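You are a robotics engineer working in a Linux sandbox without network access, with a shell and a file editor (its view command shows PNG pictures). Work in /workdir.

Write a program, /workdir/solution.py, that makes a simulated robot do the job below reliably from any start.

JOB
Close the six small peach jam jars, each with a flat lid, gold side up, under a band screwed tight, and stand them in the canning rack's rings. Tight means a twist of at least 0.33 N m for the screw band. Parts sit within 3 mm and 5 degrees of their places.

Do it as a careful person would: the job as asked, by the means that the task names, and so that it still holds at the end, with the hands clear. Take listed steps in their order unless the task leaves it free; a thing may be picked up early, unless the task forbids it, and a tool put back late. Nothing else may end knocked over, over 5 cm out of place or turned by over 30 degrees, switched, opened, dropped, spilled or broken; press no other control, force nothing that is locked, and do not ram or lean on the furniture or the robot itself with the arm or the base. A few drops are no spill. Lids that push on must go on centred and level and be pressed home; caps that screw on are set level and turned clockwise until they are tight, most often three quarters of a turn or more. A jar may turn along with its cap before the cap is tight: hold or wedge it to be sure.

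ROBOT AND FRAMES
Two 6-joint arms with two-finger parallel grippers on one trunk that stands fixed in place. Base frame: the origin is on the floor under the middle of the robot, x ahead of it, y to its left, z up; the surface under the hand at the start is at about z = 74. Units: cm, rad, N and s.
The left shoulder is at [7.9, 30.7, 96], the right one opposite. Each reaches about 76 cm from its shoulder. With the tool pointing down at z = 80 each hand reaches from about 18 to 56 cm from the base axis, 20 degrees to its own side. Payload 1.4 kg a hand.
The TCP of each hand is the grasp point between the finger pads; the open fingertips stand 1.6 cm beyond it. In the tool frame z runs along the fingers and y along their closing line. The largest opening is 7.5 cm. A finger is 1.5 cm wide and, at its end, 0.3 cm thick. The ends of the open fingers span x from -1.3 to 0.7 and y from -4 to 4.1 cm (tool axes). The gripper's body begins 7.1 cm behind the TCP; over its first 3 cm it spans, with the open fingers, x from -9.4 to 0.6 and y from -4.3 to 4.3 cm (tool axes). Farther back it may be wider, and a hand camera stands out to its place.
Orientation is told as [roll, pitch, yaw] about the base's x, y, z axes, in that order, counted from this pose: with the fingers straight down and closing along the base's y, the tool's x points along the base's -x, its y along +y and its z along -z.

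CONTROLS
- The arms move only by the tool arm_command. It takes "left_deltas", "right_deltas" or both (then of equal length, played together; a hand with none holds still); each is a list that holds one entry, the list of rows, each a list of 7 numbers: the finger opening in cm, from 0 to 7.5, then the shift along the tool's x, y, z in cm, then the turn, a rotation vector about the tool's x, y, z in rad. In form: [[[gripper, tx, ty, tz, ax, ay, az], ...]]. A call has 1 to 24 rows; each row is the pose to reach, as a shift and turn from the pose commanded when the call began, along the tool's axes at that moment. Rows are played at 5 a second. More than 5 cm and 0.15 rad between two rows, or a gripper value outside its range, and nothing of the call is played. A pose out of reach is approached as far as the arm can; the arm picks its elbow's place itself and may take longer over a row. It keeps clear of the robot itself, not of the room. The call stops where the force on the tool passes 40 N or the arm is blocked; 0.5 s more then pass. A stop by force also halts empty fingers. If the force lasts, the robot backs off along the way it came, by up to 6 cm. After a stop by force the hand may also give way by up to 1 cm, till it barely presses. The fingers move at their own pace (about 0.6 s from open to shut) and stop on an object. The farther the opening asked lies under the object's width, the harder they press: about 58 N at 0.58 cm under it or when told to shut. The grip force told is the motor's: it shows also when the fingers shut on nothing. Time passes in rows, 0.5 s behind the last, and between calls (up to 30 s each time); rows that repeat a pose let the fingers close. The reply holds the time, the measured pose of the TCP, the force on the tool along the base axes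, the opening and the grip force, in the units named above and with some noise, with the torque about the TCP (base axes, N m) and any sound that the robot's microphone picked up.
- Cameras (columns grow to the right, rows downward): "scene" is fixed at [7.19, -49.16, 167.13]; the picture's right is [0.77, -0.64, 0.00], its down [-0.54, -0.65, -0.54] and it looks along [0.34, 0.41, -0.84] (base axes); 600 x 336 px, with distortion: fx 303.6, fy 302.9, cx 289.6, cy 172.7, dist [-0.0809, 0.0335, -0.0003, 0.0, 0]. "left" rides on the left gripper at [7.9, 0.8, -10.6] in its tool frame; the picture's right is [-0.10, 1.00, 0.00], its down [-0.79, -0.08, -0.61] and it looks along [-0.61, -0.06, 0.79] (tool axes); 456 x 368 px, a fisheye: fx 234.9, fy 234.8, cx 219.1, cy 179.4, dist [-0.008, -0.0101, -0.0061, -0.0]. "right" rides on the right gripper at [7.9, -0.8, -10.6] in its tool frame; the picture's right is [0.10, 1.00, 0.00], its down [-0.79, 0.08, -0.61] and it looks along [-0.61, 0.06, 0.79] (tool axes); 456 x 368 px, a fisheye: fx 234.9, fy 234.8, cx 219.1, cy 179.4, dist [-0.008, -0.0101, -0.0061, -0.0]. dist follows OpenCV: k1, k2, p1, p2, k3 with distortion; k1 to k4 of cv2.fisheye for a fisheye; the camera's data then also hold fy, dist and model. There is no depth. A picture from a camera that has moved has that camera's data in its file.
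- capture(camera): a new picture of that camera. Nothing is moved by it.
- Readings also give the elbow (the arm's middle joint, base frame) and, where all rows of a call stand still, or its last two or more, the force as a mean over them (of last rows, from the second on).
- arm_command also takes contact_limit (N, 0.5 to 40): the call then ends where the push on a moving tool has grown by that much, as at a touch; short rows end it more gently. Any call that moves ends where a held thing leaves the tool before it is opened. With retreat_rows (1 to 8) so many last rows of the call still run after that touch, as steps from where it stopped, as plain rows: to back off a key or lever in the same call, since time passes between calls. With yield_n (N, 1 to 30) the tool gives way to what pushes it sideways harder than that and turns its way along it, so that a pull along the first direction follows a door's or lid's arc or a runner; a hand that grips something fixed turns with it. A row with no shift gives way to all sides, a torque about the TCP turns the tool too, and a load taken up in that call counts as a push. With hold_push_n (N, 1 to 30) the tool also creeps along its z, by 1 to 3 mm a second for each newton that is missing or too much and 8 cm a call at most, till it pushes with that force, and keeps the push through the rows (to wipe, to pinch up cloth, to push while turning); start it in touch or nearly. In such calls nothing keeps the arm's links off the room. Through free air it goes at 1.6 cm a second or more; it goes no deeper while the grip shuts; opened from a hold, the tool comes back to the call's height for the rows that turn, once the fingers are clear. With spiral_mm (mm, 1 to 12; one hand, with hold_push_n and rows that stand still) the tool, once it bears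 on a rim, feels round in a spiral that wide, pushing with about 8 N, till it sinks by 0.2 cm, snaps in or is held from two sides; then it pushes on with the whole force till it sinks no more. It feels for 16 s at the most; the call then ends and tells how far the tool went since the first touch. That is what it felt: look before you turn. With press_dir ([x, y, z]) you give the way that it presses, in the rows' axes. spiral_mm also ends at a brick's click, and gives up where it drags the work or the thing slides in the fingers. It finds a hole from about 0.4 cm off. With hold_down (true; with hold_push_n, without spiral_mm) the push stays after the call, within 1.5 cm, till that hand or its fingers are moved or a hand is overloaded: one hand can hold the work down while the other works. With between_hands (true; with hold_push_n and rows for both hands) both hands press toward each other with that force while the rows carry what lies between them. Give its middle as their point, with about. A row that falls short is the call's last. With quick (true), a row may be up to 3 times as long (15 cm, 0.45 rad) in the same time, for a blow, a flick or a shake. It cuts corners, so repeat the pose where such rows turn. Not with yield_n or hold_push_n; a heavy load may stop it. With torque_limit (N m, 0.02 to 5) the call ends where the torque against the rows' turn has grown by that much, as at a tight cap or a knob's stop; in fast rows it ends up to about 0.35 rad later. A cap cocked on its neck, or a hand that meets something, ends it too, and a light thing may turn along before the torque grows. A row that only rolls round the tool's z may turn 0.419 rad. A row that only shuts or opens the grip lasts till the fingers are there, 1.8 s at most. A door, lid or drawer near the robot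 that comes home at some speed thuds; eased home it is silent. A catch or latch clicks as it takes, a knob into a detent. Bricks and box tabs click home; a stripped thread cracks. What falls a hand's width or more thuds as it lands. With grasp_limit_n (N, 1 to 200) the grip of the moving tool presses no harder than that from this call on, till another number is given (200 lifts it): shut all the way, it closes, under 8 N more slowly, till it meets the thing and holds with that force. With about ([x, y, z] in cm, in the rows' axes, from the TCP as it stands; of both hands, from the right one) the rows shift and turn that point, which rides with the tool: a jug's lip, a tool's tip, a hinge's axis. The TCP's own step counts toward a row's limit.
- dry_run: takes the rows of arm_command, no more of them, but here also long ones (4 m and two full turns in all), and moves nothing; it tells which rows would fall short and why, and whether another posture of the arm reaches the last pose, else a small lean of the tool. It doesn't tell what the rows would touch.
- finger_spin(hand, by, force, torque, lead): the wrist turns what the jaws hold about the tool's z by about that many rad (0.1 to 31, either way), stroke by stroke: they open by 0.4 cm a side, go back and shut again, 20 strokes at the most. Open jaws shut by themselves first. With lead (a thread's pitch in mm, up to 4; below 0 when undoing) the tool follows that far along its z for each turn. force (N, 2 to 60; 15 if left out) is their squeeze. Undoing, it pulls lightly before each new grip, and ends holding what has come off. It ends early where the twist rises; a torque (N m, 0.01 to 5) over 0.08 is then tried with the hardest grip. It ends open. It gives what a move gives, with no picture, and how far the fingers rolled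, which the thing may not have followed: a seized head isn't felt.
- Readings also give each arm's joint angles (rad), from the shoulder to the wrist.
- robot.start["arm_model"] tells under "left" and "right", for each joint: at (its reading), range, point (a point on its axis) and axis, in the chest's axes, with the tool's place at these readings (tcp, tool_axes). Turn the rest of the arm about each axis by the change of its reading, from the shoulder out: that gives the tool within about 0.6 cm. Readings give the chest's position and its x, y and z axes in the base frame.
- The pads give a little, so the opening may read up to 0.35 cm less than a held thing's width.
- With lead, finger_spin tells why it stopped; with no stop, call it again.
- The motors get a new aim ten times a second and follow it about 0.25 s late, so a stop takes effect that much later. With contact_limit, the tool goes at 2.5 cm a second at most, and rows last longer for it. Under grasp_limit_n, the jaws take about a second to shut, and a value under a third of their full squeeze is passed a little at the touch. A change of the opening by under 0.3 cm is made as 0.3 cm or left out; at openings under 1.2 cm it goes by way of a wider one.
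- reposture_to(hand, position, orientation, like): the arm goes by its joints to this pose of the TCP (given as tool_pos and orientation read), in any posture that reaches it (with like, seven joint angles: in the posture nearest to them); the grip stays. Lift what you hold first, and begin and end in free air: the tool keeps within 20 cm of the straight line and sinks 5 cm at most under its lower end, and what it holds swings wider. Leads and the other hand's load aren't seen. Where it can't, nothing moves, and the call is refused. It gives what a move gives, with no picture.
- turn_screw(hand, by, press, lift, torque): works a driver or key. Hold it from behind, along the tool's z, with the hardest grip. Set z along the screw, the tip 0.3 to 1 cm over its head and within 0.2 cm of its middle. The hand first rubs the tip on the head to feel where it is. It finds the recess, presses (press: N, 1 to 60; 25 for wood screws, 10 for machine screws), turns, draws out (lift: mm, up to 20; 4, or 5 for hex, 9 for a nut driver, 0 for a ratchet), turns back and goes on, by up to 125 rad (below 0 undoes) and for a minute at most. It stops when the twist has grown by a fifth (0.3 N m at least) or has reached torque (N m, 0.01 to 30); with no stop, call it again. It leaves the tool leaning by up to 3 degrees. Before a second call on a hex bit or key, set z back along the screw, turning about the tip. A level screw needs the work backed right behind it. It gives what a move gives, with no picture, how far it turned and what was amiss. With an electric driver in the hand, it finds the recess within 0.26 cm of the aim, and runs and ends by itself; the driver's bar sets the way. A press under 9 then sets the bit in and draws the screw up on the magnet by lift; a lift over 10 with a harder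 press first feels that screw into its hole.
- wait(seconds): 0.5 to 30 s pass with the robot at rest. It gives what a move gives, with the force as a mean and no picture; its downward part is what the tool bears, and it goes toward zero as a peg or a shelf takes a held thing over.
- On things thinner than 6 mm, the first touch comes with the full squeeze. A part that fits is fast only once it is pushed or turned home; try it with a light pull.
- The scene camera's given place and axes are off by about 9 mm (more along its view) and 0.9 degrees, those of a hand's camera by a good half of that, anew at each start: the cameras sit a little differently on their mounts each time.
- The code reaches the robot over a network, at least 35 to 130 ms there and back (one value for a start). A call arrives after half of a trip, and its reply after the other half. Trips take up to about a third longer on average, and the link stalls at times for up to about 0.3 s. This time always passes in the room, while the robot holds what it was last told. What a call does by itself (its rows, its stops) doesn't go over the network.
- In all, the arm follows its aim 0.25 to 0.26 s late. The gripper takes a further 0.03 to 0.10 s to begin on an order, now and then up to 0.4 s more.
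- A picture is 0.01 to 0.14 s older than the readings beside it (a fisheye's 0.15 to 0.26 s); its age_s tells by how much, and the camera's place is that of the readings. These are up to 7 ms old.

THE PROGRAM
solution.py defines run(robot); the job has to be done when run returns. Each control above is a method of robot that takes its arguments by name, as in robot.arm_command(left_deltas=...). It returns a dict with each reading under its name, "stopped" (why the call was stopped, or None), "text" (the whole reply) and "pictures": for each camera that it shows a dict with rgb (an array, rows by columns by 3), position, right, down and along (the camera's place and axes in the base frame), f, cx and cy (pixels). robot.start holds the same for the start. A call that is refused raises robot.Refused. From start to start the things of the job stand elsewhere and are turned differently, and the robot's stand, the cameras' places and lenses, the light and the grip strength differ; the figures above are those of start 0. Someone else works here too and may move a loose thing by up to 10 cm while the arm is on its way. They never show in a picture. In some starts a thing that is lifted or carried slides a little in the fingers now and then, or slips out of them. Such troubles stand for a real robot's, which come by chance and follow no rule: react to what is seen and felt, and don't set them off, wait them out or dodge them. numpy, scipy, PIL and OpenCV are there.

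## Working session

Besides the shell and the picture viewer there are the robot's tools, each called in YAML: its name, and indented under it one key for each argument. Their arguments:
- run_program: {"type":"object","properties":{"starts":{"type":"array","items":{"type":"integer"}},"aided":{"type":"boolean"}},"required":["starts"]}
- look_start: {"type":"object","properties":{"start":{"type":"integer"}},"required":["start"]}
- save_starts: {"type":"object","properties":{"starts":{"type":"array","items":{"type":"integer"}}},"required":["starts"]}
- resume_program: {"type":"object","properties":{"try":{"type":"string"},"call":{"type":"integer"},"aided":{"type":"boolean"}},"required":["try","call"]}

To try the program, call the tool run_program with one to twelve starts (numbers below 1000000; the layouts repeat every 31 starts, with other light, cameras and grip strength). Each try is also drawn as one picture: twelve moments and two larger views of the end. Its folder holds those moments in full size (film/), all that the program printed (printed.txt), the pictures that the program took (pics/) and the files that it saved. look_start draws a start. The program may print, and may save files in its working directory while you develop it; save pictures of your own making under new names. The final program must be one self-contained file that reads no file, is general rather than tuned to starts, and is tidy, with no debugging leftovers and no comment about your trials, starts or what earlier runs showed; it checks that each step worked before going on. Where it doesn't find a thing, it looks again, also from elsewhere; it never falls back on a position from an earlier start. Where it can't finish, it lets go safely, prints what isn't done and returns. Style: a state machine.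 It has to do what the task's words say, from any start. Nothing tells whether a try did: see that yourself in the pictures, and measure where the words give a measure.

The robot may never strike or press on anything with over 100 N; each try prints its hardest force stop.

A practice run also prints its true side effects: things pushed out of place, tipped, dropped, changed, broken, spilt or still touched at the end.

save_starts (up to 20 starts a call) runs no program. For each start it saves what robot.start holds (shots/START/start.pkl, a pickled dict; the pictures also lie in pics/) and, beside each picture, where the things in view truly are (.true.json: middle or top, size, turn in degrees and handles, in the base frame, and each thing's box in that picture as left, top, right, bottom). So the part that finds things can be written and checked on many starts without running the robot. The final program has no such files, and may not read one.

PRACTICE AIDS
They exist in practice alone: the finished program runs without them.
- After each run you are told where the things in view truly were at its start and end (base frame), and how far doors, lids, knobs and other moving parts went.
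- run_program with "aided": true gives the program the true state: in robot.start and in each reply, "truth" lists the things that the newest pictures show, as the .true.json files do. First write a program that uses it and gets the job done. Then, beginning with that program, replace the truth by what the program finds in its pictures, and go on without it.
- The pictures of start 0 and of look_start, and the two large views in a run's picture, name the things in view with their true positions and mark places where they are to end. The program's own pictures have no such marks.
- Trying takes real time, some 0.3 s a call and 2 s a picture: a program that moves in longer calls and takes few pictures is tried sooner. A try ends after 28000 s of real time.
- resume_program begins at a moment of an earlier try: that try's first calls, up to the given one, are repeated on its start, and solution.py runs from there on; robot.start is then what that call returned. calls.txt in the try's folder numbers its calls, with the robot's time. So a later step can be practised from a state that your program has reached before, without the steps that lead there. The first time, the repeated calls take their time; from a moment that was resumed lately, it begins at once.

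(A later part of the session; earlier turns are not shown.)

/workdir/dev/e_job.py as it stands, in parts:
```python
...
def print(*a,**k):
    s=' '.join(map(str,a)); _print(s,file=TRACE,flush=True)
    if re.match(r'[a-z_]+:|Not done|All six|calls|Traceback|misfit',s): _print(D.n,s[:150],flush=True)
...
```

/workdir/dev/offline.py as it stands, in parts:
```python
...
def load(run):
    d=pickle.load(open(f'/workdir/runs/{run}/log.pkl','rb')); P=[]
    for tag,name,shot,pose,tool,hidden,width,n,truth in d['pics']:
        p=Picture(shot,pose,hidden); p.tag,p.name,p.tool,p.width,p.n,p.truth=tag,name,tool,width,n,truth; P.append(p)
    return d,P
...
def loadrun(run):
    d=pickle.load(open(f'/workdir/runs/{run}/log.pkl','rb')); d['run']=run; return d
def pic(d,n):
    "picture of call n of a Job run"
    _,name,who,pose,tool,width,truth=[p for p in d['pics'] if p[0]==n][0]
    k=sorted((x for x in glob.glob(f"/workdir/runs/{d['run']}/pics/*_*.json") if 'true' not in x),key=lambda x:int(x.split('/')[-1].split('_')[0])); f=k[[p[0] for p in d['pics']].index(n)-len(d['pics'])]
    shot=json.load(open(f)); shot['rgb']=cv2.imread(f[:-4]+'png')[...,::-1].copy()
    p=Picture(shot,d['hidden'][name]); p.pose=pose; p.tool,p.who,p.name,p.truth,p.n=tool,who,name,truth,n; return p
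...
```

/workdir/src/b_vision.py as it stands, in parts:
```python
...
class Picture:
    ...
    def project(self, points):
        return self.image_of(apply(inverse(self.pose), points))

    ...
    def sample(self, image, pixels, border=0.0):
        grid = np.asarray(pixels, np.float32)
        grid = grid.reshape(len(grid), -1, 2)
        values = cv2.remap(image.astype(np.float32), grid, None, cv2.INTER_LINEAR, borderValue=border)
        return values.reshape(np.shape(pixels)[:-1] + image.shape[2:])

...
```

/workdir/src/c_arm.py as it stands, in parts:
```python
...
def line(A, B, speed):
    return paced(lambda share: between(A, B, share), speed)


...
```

```bash
cd /workdir; cat dev/offline.py dev/e_job.py; cat tmp/ed.py tmp/tr.sh
```

```text
import pickle,sys,glob,json,time
for f in sorted(glob.glob('/workdir/src/[a-y]_*.py')): exec(compile(open(f).read(),f,'exec'))
sys.path.insert(0,'/workdir/tmp'); from mont import mont
np.set_printoptions(linewidth=200,suppress=True,precision=2)
class FakeRobot:
    Refused=KeyError
    def __init__(s,start): s.start=start
    def capture(s,camera): return {'pictures':{camera:s.next}}
def old_log(s,n=99):
    log=pickle.load(open(f'/workdir/runs/004_start{s}/log.pkl','rb')); link=Link(FakeRobot(log[0][1])); arms={h:Arm(link,h) for h in ("left","right")}; out={}; racks={}
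    for h,a in arms.items():
        E=[e for e in log if e[0]=='pic' and e[1]==h and e[2]=='rack']
        def look(e): link.reply.update(e[4]); link.robot.next=e[3]; return a.look()
        for e in E[:n]: p=look(e); a.note_rack(p)
        racks[h]=a.calibrate(p); out[h]=[look(e) for e in E]
    return log[0][1]['truth'],arms,out,racks
def draw(p,shape,pose,im,s):
    pts,_=contour(p,shape,pose)
    for u in p.project(apply(pose,pts)): cv2.circle(im,tuple(np.round((u+.5)*s-.5).astype(int).tolist()),1,(255,0,0),-1)

def load(run):
    d=pickle.load(open(f'/workdir/runs/{run}/log.pkl','rb')); P=[]
    for tag,name,shot,pose,tool,hidden,width,n,truth in d['pics']:
        p=Picture(shot,pose,hidden); p.tag,p.name,p.tool,p.width,p.n,p.truth=tag,name,tool,width,n,truth; P.append(p)
    return d,P
def crop(p,point,size=70,s=4,im=None):
    u=p.project(point); im=cv2.resize(p.rgb[...,::-1],None,fx=s,fy=s,interpolation=cv2.INTER_CUBIC) if im is None else im
    return cv2.getRectSubPix(im,(2*size*s,2*size*s),((u+.5)*s).tolist())
def truth_of(s):
    c=pickle.load(open(f'/workdir/cache/{s}.pkl','rb')); rack=c['rack']; T=c['start']['truth']
    t=[t for t in T if 'rack' in t['name']][0]; yaw=np.radians(t['yaw']); a=rotvec(rack[:3,:3])[2]; yw=a+((yaw-a+np.pi/2)%np.pi-np.pi/2)
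    M=rack@inverse(frame(rot([0,0,yw]),[*t['centre'][:2],PLATE]))
    return rack,M,{k:[apply(M,[*t['centre'][:2],t['foot_top_z'][0]]) for t in T if n in t['name']] for k,n in (('jar','jam jar'),('lid','lid'),('band','band'))}
def loadrun(run):
    d=pickle.load(open(f'/workdir/runs/{run}/log.pkl','rb')); d['run']=run; return d
def pic(d,n):
    "picture of call n of a Job run"
    _,name,who,pose,tool,width,truth=[p for p in d['pics'] if p[0]==n][0]
    k=sorted((x for x in glob.glob(f"/workdir/runs/{d['run']}/pics/*_*.json") if 'true' not in x),key=lambda x:int(x.split('/')[-1].split('_')[0])); f=k[[p[0] for p in d['pics']].index(n)-len(d['pics'])]
    shot=json.load(open(f)); shot['rgb']=cv2.imread(f[:-4]+'png')[...,::-1].copy()
    p=Picture(shot,d['hidden'][name]); p.pose=pose; p.tool,p.who,p.name,p.truth,p.n=tool,who,name,truth,n; return p
def show(p,items=(),s=2,box=None):
    im=cv2.resize(p.rgb[...,::-1],None,fx=s,fy=s,interpolation=cv2.INTER_CUBIC)
    for shape,pose in items: draw(p,shape,pose if np.ndim(pose)==2 else upright(np.array(pose,float)),im,s)
    return im if box is None else im[box[1]*s:box[3]*s,box[0]*s:box[2]*s]
def truepos(d,p,key,near):
    L=[apply(d['M'],[*t['centre'][:2],t['foot_top_z'][0]]) for t in p.truth if key in t['name']]; return min(L,key=lambda c:gap(c,near))
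def arms_of(run):
    d=loadrun(run); c=pickle.load(open(f"/workdir/cache/{run.split('start')[1]}.pkl",'rb')); link=Link(FakeRobot(c['start'])); A={h:Arm(link,h) for h in('left','right')}
    for h,a in A.items(): a.chain.offsets,a.chain.base,a.mount,a.hidden=c[h]
    return d,c,link,A
def job_at(run,n=None):
    "the Job as it was at checkpoint n"
    import io
    d=loadrun(run); c=pickle.load(open(f"/workdir/cache/{run.split('start')[1]}.pkl",'rb')); J=Job(FakeRobot(c['start']))
    n=max(k for k in d['chk'] if n is None or k<=n); G=globals()
    class U(pickle.Unpickler):
        def persistent_load(s,p): return KINDS[p[1]] if p[0]=='k' else J.arms[p[1]] if p[0]=='a' else G[p[1]]
    J.state,b=d['chk'][n]; J.n=n
    J.scene,J.jar,J.move,J.involved,J.surveyed,J.setbacks,A=U(io.BytesIO(b)).load(); J.scene.__dict__.setdefault('lost',[]); J.planner=Planner(J.scene,*J.arms); J.calibrated=True
    for a,x in zip(J.arms,A): a.hold,a.opening,a.load,a.aim,a.chain.offsets,a.chain.base,a.mount=x; a.hidden=d['hidden'][a.name]
    def goto(k):
        e=[e for e in d['log'] if e[0]<=k]
        if e: J.left.link.reply.update(e[-1][3])
    J.goto=goto; goto(n); J.d=d
    return J
import pickle,os,io,re,sys,json,traceback
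np.set_printoptions(linewidth=200,suppress=True,precision=2)
CFG=json.load(open('/workdir/dev/cfg.json'))
KEY=re.search(r'start(\d+)',os.getcwd()).group(1)
LOG=[];PICS=[];CHK={}
_print=print; TRACE=open('trace.txt','w')
def print(*a,**k):
    s=' '.join(map(str,a)); _print(s,file=TRACE,flush=True)
    if re.match(r'[a-z_]+:|Not done|All six|calls|Traceback|misfit',s): _print(D.n,s[:150],flush=True)
class Enough(Exception): pass
class D: n=0; M=None; job=None
_call=Link.call
def _c(s,control,**kw):
    if D.n>=CFG.get('max_calls',2500): raise Enough
    D.n+=1; r=_call(s,control,**kw)
    if control!='capture': LOG.append((D.n,control,{k:v for k,v in kw.items()},{k:v for k,v in r.items() if k not in('pictures','truth')}))
    if r.get('stopped'): print(f'  [{D.n}] stopped:',r['stopped'])
    if r.get('sound'): print(f'  [{D.n}] sound:',r['sound'])
    return r
Link.call=_c
_look=Arm.look
def _l(a):
    p=_look(a); f=sys._getframe(1); PICS.append((D.n,a.name,f.f_code.co_name,p.pose,p.tool,a.width,a.link.reply.get('truth'))); return p
Arm.look=_l
def TR(place,key=''):
    L=[t for t in D.job.left.link.reply.get('truth') or [] if key in t['name'] and 'rack' not in t['name']]
    if not L or D.M is None: return ''
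    t=min(L,key=lambda t:gap(apply(D.M,t['centre']),place)); c=apply(D.M,[*t['centre'][:2],t['foot_top_z'][0]])
    return f"true-est {c-place} t{t['tilt']}" if gap(c,place)<12 else ''
_fit=fit_shape
def fit_shape(picture,shape,start,reach=6.0,height=0.1,tilt=1e-4):
    f=_fit(picture,shape,start,reach,height,tilt); who=sys._getframe(1).f_code.co_name
    if who not in('sight_things','<genexpr>') and sys._getframe(2).f_code.co_name not in('<listcomp>','find_fallen'):
        name=[k for k,v in globals().items() if v is shape][0]
        print(f'   {D.n} {who[:8]} {name} d{f.place-start[:3,3]} s{f.support:.2f}/{f.seen:.2f}'+(f' tilt {np.arccos(min(f.pose[2,2],1)):.3f}' if np.max(tilt)>1e-3 else ''),TR(f.place,{'LID':'lid','BAND':'band'}.get(name,'jam jar')))
    return f
_jam=find_jam
def find_jam(p,place):
    r=_jam(p,place); print(f'   {D.n} jam',None if r is None else f"{r-place} {TR(r,'jam jar')}"); return r
_rs=rack_shift
def rack_shift(p,rack,near):
    r=_rs(p,rack,near); print(f'   {D.n} rack_shift',r); return r
_mr=measure_in_ring
def measure_in_ring(scene,arm,jar):
    r=_mr(scene,arm,jar); print(f'   {D.n} OFF',r,TR(scene.ring_at(jar.place),'jam jar')); return r
def FF(a): r=a.link.reply; return f"F{np.array(r[a.name+'_contact_force'])} M{np.array(r[a.name+'_wrist_torque'])} w{a.width}"
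def traced(name,note):
    g=globals(); fn=g[name]
    def w(*a,**k):
        r=fn(*a,**k); arm=[x for x in a if isinstance(x,Arm)][0]; print(f'   {D.n} {name}',note(arm,r),FF(arm)); return r
    g[name]=w
_let=let_go
def let_go(arm,height):
    if arm.hold is not None:
        if CFG.get('extra'): arm.look()
        p=arm.held_pose[:3,3]; ring=D.job.scene.ring_at(p); print(f'   {D.n} release {p}','' if ring is None else f'ring{p-ring}',FF(arm))
    _let(arm,height)
_lift=lift
def lift(scene,arm):
    _lift(scene,arm)
    if CFG.get('extra') and arm.hold.thing.kind in JARS: arm.look()
_desc=Arm.descend
def descend(arm,goal,step):
    r=_desc(arm,goal,step)
    if not r: print(f'   {D.n} TOUCH',sys._getframe(1).f_code.co_name,(inverse(goal)@arm.pose)[:3,3],FF(arm))
    return r
Arm.descend=descend
for n in ('grasp','lift','lay_lid','press_down','turn_band','twist_band','hover_over'): traced(n,lambda a,r:f"{'' if r is None else r} {a.held_pose[:3,3] if a.hold else ''}")
traced('grip_jar_body',lambda a,r:'')
class P(pickle.Pickler):
    def persistent_id(s,o): return ('k',KINDS.index(o)) if isinstance(o,Kind) else ('a',("left","right").index(o.name)) if isinstance(o,Arm) else ('c',o.__name__) if isinstance(o,type) and o.__name__ in('Scene','Thing','Hold','Move') else None
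    def reducer_override(s,o): return (object.__new__,(type(o),),o.__dict__) if isinstance(o,(Scene,Thing,Hold,Move)) else NotImplemented
class U(pickle.Unpickler):
    def persistent_load(s,p): return KINDS[p[1]] if p[0]=='k' else D.job.arms[p[1]] if p[0]=='a' else globals()[p[1]]
def run(robot):
    path=f'/workdir/cache/{KEY}.pkl'; c=pickle.load(open(path,'rb')) if os.path.exists(path) and (CFG.get('cache') or CFG.get('resume')) else None
    now=dict(robot.start); now.pop('pictures',None)
    class R:
        Refused=robot.Refused; start=c['start'] if c else robot.start
        def __getattr__(s,k): return getattr(robot,k)
    J=D.job=Job(R()); J.left.link.reply.update(now); start=R.start
    def frames(rack):
        if 'truth' in start:
            t=[t for t in start['truth'] if 'rack' in t['name']][0]; yaw=np.radians(t['yaw']); a=rotvec(rack[:3,:3])[2]; yw=a+((yaw-a+np.pi/2)%np.pi-np.pi/2)
            D.M=rack@inverse(frame(rot([0,0,yw]),[*t['centre'][:2],PLATE]))
    cal=globals()['calibrate_arms']
    def calibrated(scene,arms):
        if c:
            for a in arms: a.chain.offsets,a.chain.base,a.mount,a.hidden=c[a.name]
            rack=c['rack']
        else:
            rack=cal(scene,arms); print('misfit',[(len(a.rack_views),round(a.misfit,2)) for a in arms])
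            if not os.path.exists(path): pickle.dump(dict(start=dict(start),rack=rack,**{a.name:(a.chain.offsets,a.chain.base,a.mount,a.hidden) for a in arms}),open(path,'wb'))
        frames(rack); return rack
    globals()['calibrate_arms']=calibrated
    def wrap(name):
        fn=getattr(J,name)
        def w():
            if name!='decide':
                b=io.BytesIO(); P(b).dump((J.scene,J.jar,J.move,J.involved,J.surveyed,J.setbacks,[(a.hold,a.opening,a.load,a.aim,a.chain.offsets,a.chain.base,a.mount) for a in J.arms])); CHK[D.n]=(name,b.getvalue())
                m=J.move; print(f'{D.n} {name.upper()}',f'{m.arm.name} {m.hold.thing.kind.name} {m.hold.thing.place} lean {np.arccos(-m.hold.in_tool[2,2]):.2f} {m.pick} > {m.place} {m.drop}' if isinstance(m,Move) and name in('shift','put_lid','put_band','stand_in_rack') else '',flush=True)
            if name=='raise_jar': print('  ',J.move[0].name,J.move[1])
            if name=='recover' and J.setbacks>CFG.get('max_setbacks',99): raise Enough
            if name in CFG.get('stop',{}):
                CFG['stop'][name]-=1
                if CFG['stop'][name]<0: return None
            t=time.process_time()
            try: r=fn()
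            except ValueError: print(traceback.format_exc()[-900:]); raise
            if name=='survey': print('  ',{k.name:len(J.scene.of(k)) for k in KINDS if J.scene.of(k)},*[('fallen',t.place,t.fallen[:3,2]) for t in J.scene.things if t.fallen is not None],'ledge %.1f'%J.scene.ledge)
            if name=='decide' and time.process_time()-t>8: print('   decide took %.0f'%(time.process_time()-t))
            return r
        w.__name__=name; setattr(J,name,w)
    for n in 'calibrate survey decide shift put_lid put_band start_thread regrip_band screw_tight stand_in_rack centre_in_ring check_in_ring raise_jar recover finish give_up'.split(): wrap(n)
    if CFG.get('resume'):
        tr,D.n=CFG['resume']; name,b=pickle.load(open(f'/workdir/runs/{tr}/log.pkl','rb'))['chk'][D.n]
        J.scene,J.jar,J.move,J.involved,J.surveyed,J.setbacks,A=U(io.BytesIO(b)).load(); J.scene.__dict__.setdefault('lost',[]); J.planner=Planner(J.scene,*J.arms); J.calibrated=True; frames(c['rack'])
        for a,x in zip(J.arms,A): a.hold,a.opening,a.load,a.aim,a.chain.offsets,a.chain.base,a.mount=x; a.hidden=c[a.name][3]
        J.calibrate=getattr(J,CFG.get('state') or name)
    if CFG.get('script'):
        G=globals(); G['J']=J; exec(open('/workdir/dev/'+CFG['script']).read(),G); dec=J.decide
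        def once(): J.decide=dec; return G['script'](J)
        J.decide=once
        if CFG.get('resume') and CFG.get('state')=='decide': J.calibrate=once
    try: J.run()
    except Enough: pass
    except Exception: _print(traceback.format_exc()[-900:])
    print('calls',D.n,'setbacks',J.setbacks,'cpu %.0f'%time.process_time())
    pickle.dump(dict(log=LOG,pics=PICS,chk=CHK,hidden={a.name:a.hidden for a in J.arms},M=D.M),open('log.pkl','wb'))
def sub(path,a,b):
    path='/workdir/'+path; s=open(path).read(); assert s.count(a)==1,(path,a,s.count(a)); open(path,'w').write(s.replace(a,b))
def cut(path,a,b,new):
    path='/workdir/'+path; s=open(path).read(); assert s.count(a)==1,(path,a,s.count(a)); i=s.index(a); j=s.index(b,i+1) if b else len(s); open(path,'w').write(s[:i]+new+s[j:])
#!/bin/bash
# tr.sh run from to [grep-v pattern]
awk -v a=${2:-0} -v b=${3:-99999} '{n=$1+0; if($1 ~ /^[0-9]+$/) k=n} k>=a && k<=b' /workdir/runs/$1/trace.txt | grep -Ev "${4:-^$}" | sed -E 's/  +/ /g; s/\[ /[/g; s/ \]/]/g; s/true-est /T/; s/([ \[-])0\./\1./g; s/\/1\.00//; s/ t0$//; s/(\.[0-9]{2})[0-9]+/\1/g' | cut -c1-150
```

```bash
cd /workdir; sed -n 175,215p src/b_vision.py; sed -n 1,297p src/c_arm.py | sed -n '95,297p'
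```

```text
        self.place = pose[:3, 3]


def fit_shape(picture, shape, start, reach=6.0, height=0.1, tilt=1e-4):
    """Fit a shape's contour to the picture; height and tilt tell how far these may be from the start's."""
    state = np.zeros(5)

    def placed(x):
        return frame(start[:3, :3] @ rot([x[3], x[4], 0]), start[:3, 3] + x[:3])

    for span, freedom in ((reach, None), (3.0, 0.3), (2.0, 1.0), (2.0, 1.0)):
        points, normals = contour(picture, shape, placed(state))
        pixels = picture.project(apply(placed(state), points))
        marks, offsets, seen = find_edges(picture, pixels, normals, span)
        distinct = marks.any(axis=1)
        if distinct.sum() < 10:
            return Fit(placed(state), seen.mean(), 0.0)
        J = np.stack([np.sum((picture.project(apply(placed(state + d), points)) - pixels) * normals, axis=1) / 1e-3
                      for d in 1e-3 * np.eye(5)], axis=1)
        if freedom is None:
            state[:3] = best_shift(marks, J[:, :3], span, height)
            continue
        offsets = offsets[np.arange(len(J)), np.argmax(marks * np.exp(-0.5 * (offsets / span) ** 2), axis=1)]
        prior = 1 / np.r_[5.0, 5.0, height, np.full(2, freedom) * tilt]
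        step = np.zeros(5)
        for width in (span / 2, 0.7, 0.5, 0.5):
            weight = distinct / (1 + ((offsets - J @ step) / width) ** 2) ** 2
            normal = J.T @ (J * weight[:, None]) + np.diag(prior ** 2)
            step = np.linalg.solve(normal, J.T @ (weight * offsets) - prior ** 2 * state)
        state += step
    tolerance = max(0.8, 0.07 * np.linalg.norm(J[:, :2], axis=1).max())
    agree = distinct & (np.abs(offsets - J @ step) < tolerance)
    return Fit(placed(state), seen.mean(), agree.sum() / max(seen.sum(), 1))


def dark_spots(picture):
    """Small dark spots on a light ground: their pixels, and their places if they are the rack's holes."""
    grey = cv2.GaussianBlur(picture.bright, (0, 0), 0.35)
    ground = cv2.morphologyEx(grey, cv2.MORPH_CLOSE, cv2.getStructuringElement(cv2.MORPH_ELLIPSE, (15, 15)))
    depth = (ground - grey) / (ground + 0.03)
    dark, spots = (depth > 0.27) & (ground > 0.35) & picture.clear, []
    def sweep(self, A, B, speed):
        """Rows from A to B on which all joints move evenly."""
        chain = self.chain
        a, b = chain.read_joints(inverse(chain.base) @ np.array([A, B]))
        return paced(lambda share: chain.base @ chain.read_pose(a + np.outer(share, b - a)), speed)

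    def play(self, poses, push=None, twist=0.0, load=None, **limit):
        """Follow the poses row by row; tells whether the given limit ended the move.

        The soft joints are aimed beyond the poses, so that they bear the load (N) and the fingertips press
        straight down with push (N, one number or one for each pose) and twist clockwise (N m)."""
        chain, poses = self.chain, np.array(poses)
        if not chain.reaches(poses, margin=-0.1, bend=0.02).all():
            raise Setback(f"a pose is out of the {self.name} arm's reach")
        origin = chain.aim(self.joints, -self.load) if self.aim is None else self.aim
        loads = np.interp(np.arange(len(poses)), [-1, min(3, len(poses) - 1)],
                          [self.load, self.load if load is None else load])
        aims = chain.aim(chain.true_joints(poses, loads), (0.0 if push is None else push) - loads, twist)
        aims = np.array([origin, *aims])
        counts = np.ceil(strides(aims, 4.5, 0.14))
        aims = np.vstack([between(A, B, np.arange(1, n + 1) / n) for A, B, n in zip(aims, aims[1:], counts)])
        self.aim, self.load = None, loads[-1]
        for first in range(0, len(aims), 24):
            part = aims[first:first + 24]
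            steps = inverse(origin) @ part
            if self.rows(np.c_[steps[:, :3, 3], rotvec(steps[:, :3, :3])], **limit):
                return True
            if push is not None and "out of reach" in self.link.reply["text"]:
                raise Setback(f"the {self.name} arm cannot press there")
            origin = part[-1]
        if np.linalg.norm((self.pose - poses[-1])[:3, 3]) > (4.0 if "out of reach" in self.link.reply["text"] else 7.0):
            raise Setback(f"the {self.name} arm has fallen short")
        self.aim = None if push is None else origin
        return False

    def rows(self, rows, **options):
        rows = [[float(v) for v in (self.opening, *row)] for row in rows]
        reply = self.link.call("arm_command", **{f"{self.name}_deltas": [rows]}, **options)
        stopped = reply["stopped"]
        if stopped and not ("torque_limit" in options and "torque" in stopped):
            raise Setback(stopped)
        return bool(stopped)

    def move(self, goal, speed=1.0, **options):
        """Go straight to the goal and come to rest there."""
        self.play([*line(self.pose, goal, speed), goal, goal], **options)

    def rise(self, height):
        """Go up, and in toward the shoulder as far as a stretched arm needs to."""
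        heading = about("z", self.chain.heading_to(self.pose[:3, 3]))[:, 0]
        goals = shifted(self.pose, height * Z - np.outer([0.0, 0.7, 1.4, 2.1], heading))
        goal = next(iter(goals[self.chain.bend(goals) > 0.45]), goals[-1])
        for _ in range(3):
            self.move(goal)
            if self.pose[2, 3] > goal[2, 3] - 1.0:
                break

    def is_at(self, goal, within):
        """Whether the hand, or the foot of what it holds, is this near the goal: forward, sideways and up."""
        point = np.zeros(3) if self.hold is None else self.hold.in_tool[:3, 3]
        error = np.array([np.cross(goal[:3, 1], Z), goal[:3, 1], Z]) @ apply(goal - self.pose, point)
        return np.all(np.abs(error) < within) and np.linalg.norm(rotvec(goal[:3, :3] @ self.pose[:3, :3].T)) < 0.015

    def settle(self, goal, within, tries=4):
        """Creep to the goal until the hand is there, or touches something."""
        for _ in range(tries):
            if self.is_at(goal, within) or self.touches:
                break
            self.move(goal)

    def descend(self, goal, step):
        """Go straight down in short steps, each mending the last one's drift; tells whether the way was free."""
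        height = self.pose[2, 3] - goal[2, 3]
        for rest in np.linspace(height, 0, max(int(np.ceil(height / step)), 1) + 1)[1:]:
            self.move(raised(goal, rest), 0.6)
            if self.touches:
                return False
        return True

    def relax(self):
        """Stop pressing."""
        if self.aim is not None:
            self.play([self.pose] * 2, push=0.0)
            self.aim = None
        for _ in range(5):
            if self.force[2] > 5.5:
                self.rise(0.5)

    def grip(self, opening, force=200):
        self.opening = opening
        self.rows(np.zeros((2, 6)), grasp_limit_n=force)

    # ---- calibration on the rack's grid of holes

    def note_rack(self, picture):
        """Keep what a picture tells of the camera's pose over the rack's grid."""
        self.greys.append(picture.bright)
        found = find_holes(picture)
        if found is None:
            return None
        pixels, cells, turn = found
        holes = np.c_[cells * HOLE_PITCH, np.zeros(len(cells))]
        R = rot([0, 0, turn])
        guess = inverse(frame(R, np.mean(picture.on_plane(pixels, PLATE) - holes @ R.T, axis=0))) @ picture.pose

        def moved(x):
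            return guess @ frame(rot(x[3:]), x[:3])

        fit = least_squares(lambda x: (picture.image_of(apply(inverse(moved(x)), holes)) - pixels).ravel(),
                            np.zeros(6), loss="soft_l1", f_scale=0.3)
        if np.median(np.abs(fit.fun)) > 0.25:
            return None
        camera = moved(fit.x)
        self.rack_views.append((picture.joints, camera, holes))
        return apply(picture.pose @ inverse(camera), holes)

    def calibrate(self, picture):
        """Fit the joints' offsets, the base and the camera's mount; returns the rack's pose, or None."""
        grey = np.percentile(self.greys, 70, axis=0)
        tips = find_fingertips(grey, picture.image_of(apply(inverse(self.read_mount), FINGERTIPS)))
        chain, views = self.chain, self.rack_views
        joints, cameras = (np.array([view[k] for view in views]) for k in (0, 1))
        prior = np.r_[np.radians([0.3, 0.4, 2.5, 2.0, 2.5]), [0.5] * 3, [0.007] * 3, 0.6, 0.004, 0.008, 9, 9, 1]
        first = chain.true_pose(views[0][0]) @ self.mount @ inverse(views[0][1])
        first = frame(rot([0, 0, rotvec(first[:3, :3])[2]]), [*first[:2, 3], PLATE])

        def adopt(x):
            chain.offsets = np.r_[0.0, x[:5]]
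            self.mount = frame(rot(x[8:11]) @ self.read_mount[:3, :3], self.read_mount[:3, 3] + x[5:8])
            R = rot([x[12], x[13] + BASE_PITCH, 0])
            chain.base = frame(R, chain.shoulder - R @ chain.shoulder + x[11] * Z)
            return frame(rot([0, 0, x[16]]) @ first[:3, :3], first[:3, 3] + [x[14], x[15], 0])

        def align(grid):
            """For each view, the whole steps and quarter turns that lay its holes on the common grid."""
            shifts = []
            for q, camera, holes in views:
                seen = inverse(grid) @ chain.true_pose(q) @ self.mount @ inverse(camera)
                R = rot([0, 0, np.round(rotvec(seen[:3, :3])[2] / (np.pi / 2)) * np.pi / 2])
                middle = holes.mean(axis=0)
                steps = np.round((apply(seen, middle) - R @ middle) / HOLE_PITCH) * [1, 1, 0]
                shifts.append(frame(R, steps * HOLE_PITCH))
            return shifts

        def errors(x, shifts, trust):
            grid = adopt(x)
            E = inverse(chain.true_pose(joints)) @ grid @ np.array(shifts) @ cameras @ inverse(self.mount)
            misses = np.c_[trust * E[:, :3, 3] / 0.06, rotvec(E[:, :3, :3]) / 0.002].ravel()
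            fingers = (picture.image_of(apply(inverse(self.mount), FINGERTIPS)) - tips).ravel() / 0.25
            return np.concatenate([misses, fingers, x / prior])

        x = np.zeros(len(prior))
        for trust in (0.0, 0.3, 1.0):
            shifts = align(adopt(x))
            fit = least_squares(errors, x, args=(shifts, trust), loss="soft_l1", f_scale=2, x_scale=prior, max_nfev=12)
            x = fit.x
        self.misfit = float(np.sqrt(np.mean(fit.fun[:-len(prior)] ** 2)))
        self.hidden = gripper_mask(grey, tips)
        grid = adopt(x)
        rack = rack_in_grid(np.vstack([apply(shift, view[2]) for view, shift in zip(views, shifts)]))
        return None if rack is None or self.misfit > 2.5 else grid @ rack


def gripper_mask(grey, tips):
    """The pixels that the open hand hides, from a blend of its pictures in which only the hand stays dark."""
    u, v = np.round(tips.mean(axis=0)).astype(int)
    level = (np.median(grey[v + 130:v + 170, u - 40:u + 40]) + np.median(grey[v - 60:v + 40, u - 30:u + 30])) / 2
    dark = grey < level
    dark[:int(tips[:, 1].min()) - 4] = False
    dark[v + 135:] = True
    _, labels = cv2.connectedComponents(dark.astype(np.uint8))
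    return cv2.dilate((labels == labels[-1, u]).astype(np.uint8), np.ones((5, 5), np.uint8)) > 0


def rack_in_grid(holes):
    """The rack's pose in a grid of which these holes were seen, or None if they leave it open."""
    cells = np.round(holes[:, :2] / HOLE_PITCH).astype(int)
    options = []
    for size, turn in ((HOLE_COUNT, 0.0), (HOLE_COUNT[::-1], np.pi / 2)):
        middle = np.median(cells, axis=0).astype(int) - size // 2
        for step in np.ndindex(13, 13):
            low = middle + np.array(step) - 6
            inside = np.all((cells >= low) & (cells < low + size), axis=1).sum()
            options.append((inside, *(low + (size - 1) / 2) * HOLE_PITCH, turn))
    (count, x, y, turn), (second, *_) = sorted(options, reverse=True)[:2]
    return frame(rot([0, 0, turn]), [x, y, 0]) if count >= second + 3 and count > 0.9 * len(cells) else None


class Link:
    """The robot, with its newest readings."""

    def __init__(self, robot):
        self.robot, self.reply = robot, dict(robot.start)

    def call(self, control, **arguments):
        try:
            reply = getattr(self.robot, control)(**arguments)
        except self.robot.Refused as refusal:
            raise Setback(f"{control} was refused: {refusal}") from None
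        self.reply.update(reply)
        return reply
```

```bash
cd /workdir; ls cache | tr '\n' ' '; echo; python3 - <<'E'
import json,glob,pickle
c=pickle.load(open('cache/3.pkl','rb'))
for t in c['start']['truth']:
    if 'jam jar' not in t['name']: print({k:v for k,v in t.items() if k not in ('box',)})
E
cat runs/049_start75/printed.txt | cut -c1-100 | uniq -c | head -20; cat tmp/vv.py; sed -n 1,95p src/c_arm.py | grep -n "def \|touches\|unburdened" ; grep -n -A8 "def touches" src/c_arm.py
```

```text
0.pkl 1.pkl 10.pkl 11.pkl 12.pkl 13.pkl 14.pkl 15.pkl 16.pkl 17.pkl 18.pkl 19.pkl 2.pkl 3.pkl 33.pkl 34.pkl 35.pkl 36.pkl 37.pkl 38.pkl 39.pkl 4.pkl 40.pkl 42.pkl 43.pkl 44.pkl 45.pkl 49.pkl 5.pkl 6.pkl 62.pkl 64.pkl 66.pkl 68.pkl 69.pkl 7.pkl 73.pkl 75.pkl 76.pkl 8.pkl 80.pkl 9.pkl 
{'name': 'canning rack', 'centre': [48.8, 8.7, 75.6], 'size': [31.8, 18.4, 3.2], 'yaw': -90.0, 'tilt': 0, 'foot_top_z': [74.0, 77.2]}
{'name': 'flat jam lid', 'centre': [50.9, -15.1, 76.0], 'size': [6.7, 6.7, 0.4], 'yaw': 172.0, 'tilt': 0, 'foot_top_z': [75.8, 76.2]}
{'name': 'flat jam lid', 'centre': [49.4, -25.0, 76.0], 'size': [6.7, 6.7, 0.4], 'yaw': 172.0, 'tilt': 0, 'foot_top_z': [75.8, 76.2]}
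{'name': 'flat jam lid', 'centre': [48.0, -34.9, 76.0], 'size': [6.7, 6.7, 0.4], 'yaw': 172.0, 'tilt': 0, 'foot_top_z': [75.8, 76.2]}
{'name': 'flat jam lid', 'centre': [60.8, -16.5, 76.0], 'size': [6.7, 6.7, 0.4], 'yaw': 172.0, 'tilt': 0, 'foot_top_z': [75.8, 76.2]}
{'name': 'flat jam lid', 'centre': [59.3, -26.4, 76.0], 'size': [6.7, 6.7, 0.4], 'yaw': 172.0, 'tilt': 0, 'foot_top_z': [75.8, 76.2]}
{'name': 'flat jam lid', 'centre': [57.9, -36.3, 76.0], 'size': [6.7, 6.7, 0.4], 'yaw': 172.0, 'tilt': 0, 'foot_top_z': [75.8, 76.2]}
{'name': 'screw band', 'centre': [31.5, 6.3, 74.8], 'size': [7.3, 7.2, 1.6], 'yaw': 122.0, 'tilt': 0, 'foot_top_z': [74.0, 75.5]}
{'name': 'screw band', 'centre': [33.2, 25.6, 74.8], 'size': [7.3, 7.2, 1.6], 'yaw': -111.0, 'tilt': 0, 'foot_top_z': [74.0, 75.5]}
{'name': 'screw band', 'centre': [31.7, -18.9, 74.8], 'size': [7.3, 7.2, 1.6], 'yaw': 166.0, 'tilt': 0, 'foot_top_z': [74.0, 75.5]}
      2 put_lid: the lid is not where it was
      1 put_lid: the right hand has met something
      1 Not done: 1 of the jars are not closed tight, 1 do not stand in the rack.
# vv.py scale box run:n run:n ...
exec(open('dev/offline.py').read())
s=int(sys.argv[1]); box=None if sys.argv[2]=='-' else tuple(map(int,sys.argv[2].split(',')))
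ims=[show(pic(loadrun(a.split(':')[0]),int(a.split(':')[1])),[],s,box) for a in sys.argv[3:]]
per=max(1,1400//ims[0].shape[1]); ims+=[0*ims[0]]*(-len(ims)%per if len(ims)>per else 0)
cv2.imwrite('tmp/a.png',np.vstack([np.hstack(ims[i:i+per]) for i in range(0,len(ims),per)]))
12:def strides(poses, speed, turn):
19:def paced(way, speed):
26:def line(A, B, speed):
33:    def __init__(self, link, name):
45:    def reading(self, what):
49:    def read_pose(self):
54:    def joints(self):
58:    def pose(self):
62:    def width(self):
66:    def force(self):
71:    def touches(self):
75:    def held_pose(self):
79:    def unburdened(self):
83:    def can_halt(self, poses, hold):
87:    def look(self):
95:    def sweep(self, A, B, speed):
71:    def touches(self):
72-        return self.force[2] > 5.5 or np.linalg.norm(self.force) > 12.0
73-
74-    @property
75-    def held_pose(self):
76-        return self.pose @ self.hold.in_tool
77-
78-    @property
79-    def unburdened(self):
```

```bash
cd /workdir; ls dev; cat dev/s_erect.py | head -40; tmp/tr.sh 052_start3 860 1000 | head -40
```

```text
cfg.json
e_band.py
e_body.py
e_cal.py
e_close.py
e_dry.py
e_fric.py
e_hand.py
e_job.py
e_lid.py
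e_one.py
e_over.py
e_screw.py
geo.py
holes.py
offline.py
s_erect.py
s_far.py
s_slip.py
tips.py
x.py
xarm.py
def script(J):
    sc=J.scene; jar=J.jar; V=CFG.get('v',{})
    def truth(a,place):
        a.look(); T=a.link.reply['truth']
        t=min([t for t in T if 'jam jar' in t['name']],key=lambda t:gap(apply(D.M,t['centre']),place)); print('x:',apply(D.M,t['centre']),t['tilt'],FF(a))
    for which,p in V['topple']:
        jar=min(sc.of(OPEN_JAR),key=lambda t:J.left.chain.distance_to(t.place)) if which=='o' else min(sc.of(CLOSED_JAR),key=lambda t:t.place[0])
        u=np.array([np.cos(p),np.sin(p),0]); edge=jar.place+3.3*u; ways=[]
        for a in J.planner.nearer_first(jar.place):
            for lean in LEANS:
                h=Hold(jar,lean)
                for sw in sc.swings(a,h,jar.place):
                    T=h.pose(a,jar.place,sw)
                    w=np.array([frame(rot(t*np.cross(Z,u)),edge+0.4*Z)@frame(np.eye(3),-edge)@T for t in np.linspace(0,0.8,10)])
                    if abs(T[:3,1]@u)<0.3 and sc.allows(a,w[None],jar,bend=0.6)[0]: ways.append((a,h,sw,w))
        if not ways: print('x: no way',p); continue
        a,h,sw,w=ways[0]; J.begin(a); grasp(sc,a,h,sw); a.play([*w,w[-1],w[-1]],load=3.0); let_go(a,5.0); truth(a,jar.place)
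        old=jar.place.copy(); state=J.recover
        while state.__name__ in('recover','survey','decide','raise_jar'):
            try: state=state()
            except Setback as e: print('x:',e); state=J.recover
        jar=min(sc.of(*JARS),key=lambda t:gap(t.place,old)); print('x: now',jar.kind.name,jar.place,state.__name__); truth(a,jar.place)
        if gap(jar.place,old)>15: break
 867 release [30.7 -16.12 74.4] F[-.9 -.1 4.4] M[.02 .22 -.04] w6.57
870 PUT_LID right lid [58.89 -26.97 75.8] lean .45 .0 > [30.7 -16.12 83.65] .0
 874 locate LID d[.09 -.1 .03] s0.92 T[-.26 -.05 -.03]
 879 last_loo LID d[-.02 -.19 .14] s0.91 T[-.24 .14 -.16]
 884 grasp [58.96 -27.24 75.96] F[-.3 . -.3] M[. -.04 -.01] w6.54
 885 lift [58.71 -27.29 77.62] F[.8 .6 -.8] M[. -.01 .01] w6.54
 886 check_ho LID d[.17 -.04 -.08] s0.68 T[-.37 .19 -.18]
 [887] stopped: stopped in row 7 (right hand): the held thing left the tool; the commanded pose is now the measured one
put_lid: stopped in row 7 (right hand): the held thing left the tool; the commanded pose is now the measured one
887 RECOVER 
 888 release [46.72 -17.14 88.42] F[-2.5 -.6 -1.3] M[.02 -.02 -.01] w4.59
891 SURVEY 
 {'open jar': 2, 'closed jar': 4, 'lid': 2, 'band': 2} ledge 16.1
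927 PUT_LID right lid [60.42 -17.14 75.8] lean .60 .0 > [30.94 -16.03 83.65] .0
 929 locate LID d[.12 -.01 .02] s0.96 T[-.18 -.09 -.02]
 932 last_loo LID d[-.01 -.3 .08] s0.97 T[-.17 .21 -.1]
 936 grasp [60.5 -17.33 75.9] F[.1 .2 .5] M[-.01 .04 .02] w6.54
 937 lift [60.13 -17.46 77.47] F[-.6 -.2 -.8] M[-.01 -.02 .] w6.54
 938 check_ho LID d[.22 -.01 -.06] s0.77 T[-.31 .13 -.26] t1
 940 locate JAR d[.13 .09 -.02] s0.91 T[-.19 -.11 .02]
 940 check_ho LID d[.1 .11 -.07] s0.61 T[-.28 -.16 -.05] t1
 947 hover_over [31.16 -15.96 84.7] F[1.1 .1 -.6] M[-.01 .02 .04] w6.54
 948 jam [.03 -.04 .] T[-.22 -.06 .02]
 951 release [31.11 -15.92 83.94] F[.3 -.6 .7] M[-.01 .04 -.03] w6.54
 953 lay_lid F[-.6 .1 -.3] M[.04 . .01] w7.5
 955 locate LID d[-.15 -.07 -.16] s0.96 T[-.04 -.04 .11]
955 SHIFT left band [35.5 36.31 74.] lean .00 .0 > [30.44 .12 74.] .0
 958 locate BAND d[.13 -.17 -.08] s0.87 
 960 last_loo BAND d[-.03 .1 .02] s0.89 
 966 grasp [35.6 36.29 73.94] F[.8 . -.1] M[-.01 -.04 .01] w7.1
 967 lift [35.6 36.3 76.43] F[.6 -.3 -.1] M[-.03 -.01 .01] w7.1
 968 check_ho BAND d[.01 -.07 .08] s0.92/0.91 
 977 release [30.41 .19 74.11] F[-.8 .8 2.6] M[-.08 -.02 .01] w7.1
979 PUT_BAND right band [30.41 .19 74.] lean .00 .0 > [30.91 -16.01 83.28] 1.9
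 984 locate BAND d[.01 .29 -.05] s0.84 
 987 last_loo BAND d[.19 -.12 .04] s0.83 
 995 grasp [30.54 .41 73.99] F[-.1 -.5 .2] M[. . -.01] w7.13
 996 lift [30.51 .31 76.19] F[.7 -.3 -.7] M[-.03 -.01 .02] w7.13
 997 check_ho BAND d[-.01 -.11 .02] s0.85/0.92 
 999 locate LID_ON_JAR d[-.1 -.09 -.03] s1.00 T[.06 .05 .03]
```

```bash
cd /workdir; cat > tmp/rect.py <<'E'
# rect.py run x y z half n.. : pictures rectified to level z round x,y
exec(open('dev/offline.py').read())
run=sys.argv[1]; x,y,z,h=map(float,sys.argv[2:6]); d=loadrun(run); ims=[]
ns=list(map(int,sys.argv[6:]))
for n in ns:
    p=pic(d,n); g=np.arange(-h,h,2*h/450); P=np.stack(np.meshgrid(x-g,y-g,[z],indexing='ij'),-1)[:,:,0]
    im=np.clip(p.sample(p.rgb,p.project(P)),0,255).astype(np.uint8)[...,::-1].copy()
    for k in range(0,int(2*h),5): cv2.line(im,(int(k*225/h),440),(int(k*225/h),450),(0,0,255),1)
    ims.append(im)
cv2.imwrite('tmp/a.png',np.hstack(ims))
E
python3 - <<'E'
exec(open('/workdir/dev/offline.py').read())
d=loadrun('052_start3')
for p in d['pics']:
    if 900<p[0]<935 or 1100<p[0]<1160: print(p[0],p[1],p[2],p[3][:3,3],p[3][:3,2])
E
```

```text
901 left overview [ 39.11  45.51 108.44] [ 0.34 -0.53 -0.77]
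903 left overview [ 47.25  44.92 106.33] [ 0.49 -0.53 -0.7 ]
905 left overview [ 41.16  52.24 106.6 ] [ 0.54 -0.43 -0.73]
907 left overview [ 42.24  28.22 108.38] [ 0.22  0.61 -0.76]
909 left overview [ 44.33  45.76 108.14] [ 0.02  0.68 -0.73]
911 left overview [ 33.43  47.47 108.02] [-0.2   0.61 -0.77]
914 right overview [ 34.47 -40.43 108.9 ] [ 0.21  0.58 -0.79]
916 right overview [ 21.62 -31.42 108.74] [ 0.61  0.03 -0.79]
918 right overview [ 29.39 -24.15 108.97] [ 0.59  0.21 -0.78]
920 right overview [ 22.84 -11.09 108.14] [ 0.39  0.55 -0.74]
922 right overview [ 36.19  -0.87 107.74] [ 0.64 -0.24 -0.73]
924 right overview [ 39.13 -14.46 108.01] [ 0.43 -0.47 -0.77]
926 right overview [ 35.89 -23.06 108.84] [ 0.25 -0.56 -0.79]
929 right locate [ 45.46 -20.6   89.54] [ 0.91  0.28 -0.31]
932 right grasp [ 46.71 -21.29  83.52] [ 0.91  0.28 -0.31]
1106 left let_go [31.2  -3.26 78.  ] [-0.07 -0.95  0.3 ]
1113 left overview [ 21.69  35.1  108.9 ] [ 0.6   0.14 -0.79]
1115 left overview [ 22.91  52.93 108.79] [ 0.49 -0.38 -0.79]
1117 left overview [ 37.48  12.32 104.21] [ 0.69 -0.47 -0.55]
1119 left overview [ 43.35  28.   107.99] [ 0.06 -0.63 -0.77]
1121 left overview [ 38.98  45.6  108.42] [ 0.33 -0.53 -0.78]
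1123 left overview [ 47.25  44.82 106.4 ] [ 0.49 -0.52 -0.7 ]
1125 left overview [ 41.27  52.17 106.45] [ 0.53 -0.43 -0.73]
1127 left overview [ 42.2   28.61 108.49] [ 0.23  0.61 -0.76]
1129 left overview [ 44.25  45.4  108.1 ] [ 0.01  0.68 -0.73]
1131 left overview [ 33.45  47.98 108.23] [-0.2   0.61 -0.77]
1134 right overview [ 34.85 -40.26 108.7 ] [ 0.2   0.58 -0.79]
1136 right overview [ 21.58 -31.15 108.83] [ 0.61  0.02 -0.79]
1138 right overview [ 29.48 -24.29 108.86] [ 0.58  0.21 -0.79]
1140 right overview [ 22.64 -11.07 107.95] [ 0.39  0.55 -0.74]
1142 right overview [ 36.33  -0.95 107.98] [ 0.64 -0.24 -0.73]
1144 right overview [ 39.01 -14.49 108.16] [ 0.43 -0.47 -0.77]
1146 right overview [ 35.84 -22.93 108.88] [ 0.25 -0.56 -0.79]
```

```bash
cd /workdir; python3 tmp/rect.py 052_start3 53.5 -26 74.8 20 1138 1144 1146
```

```text
(no output)
```

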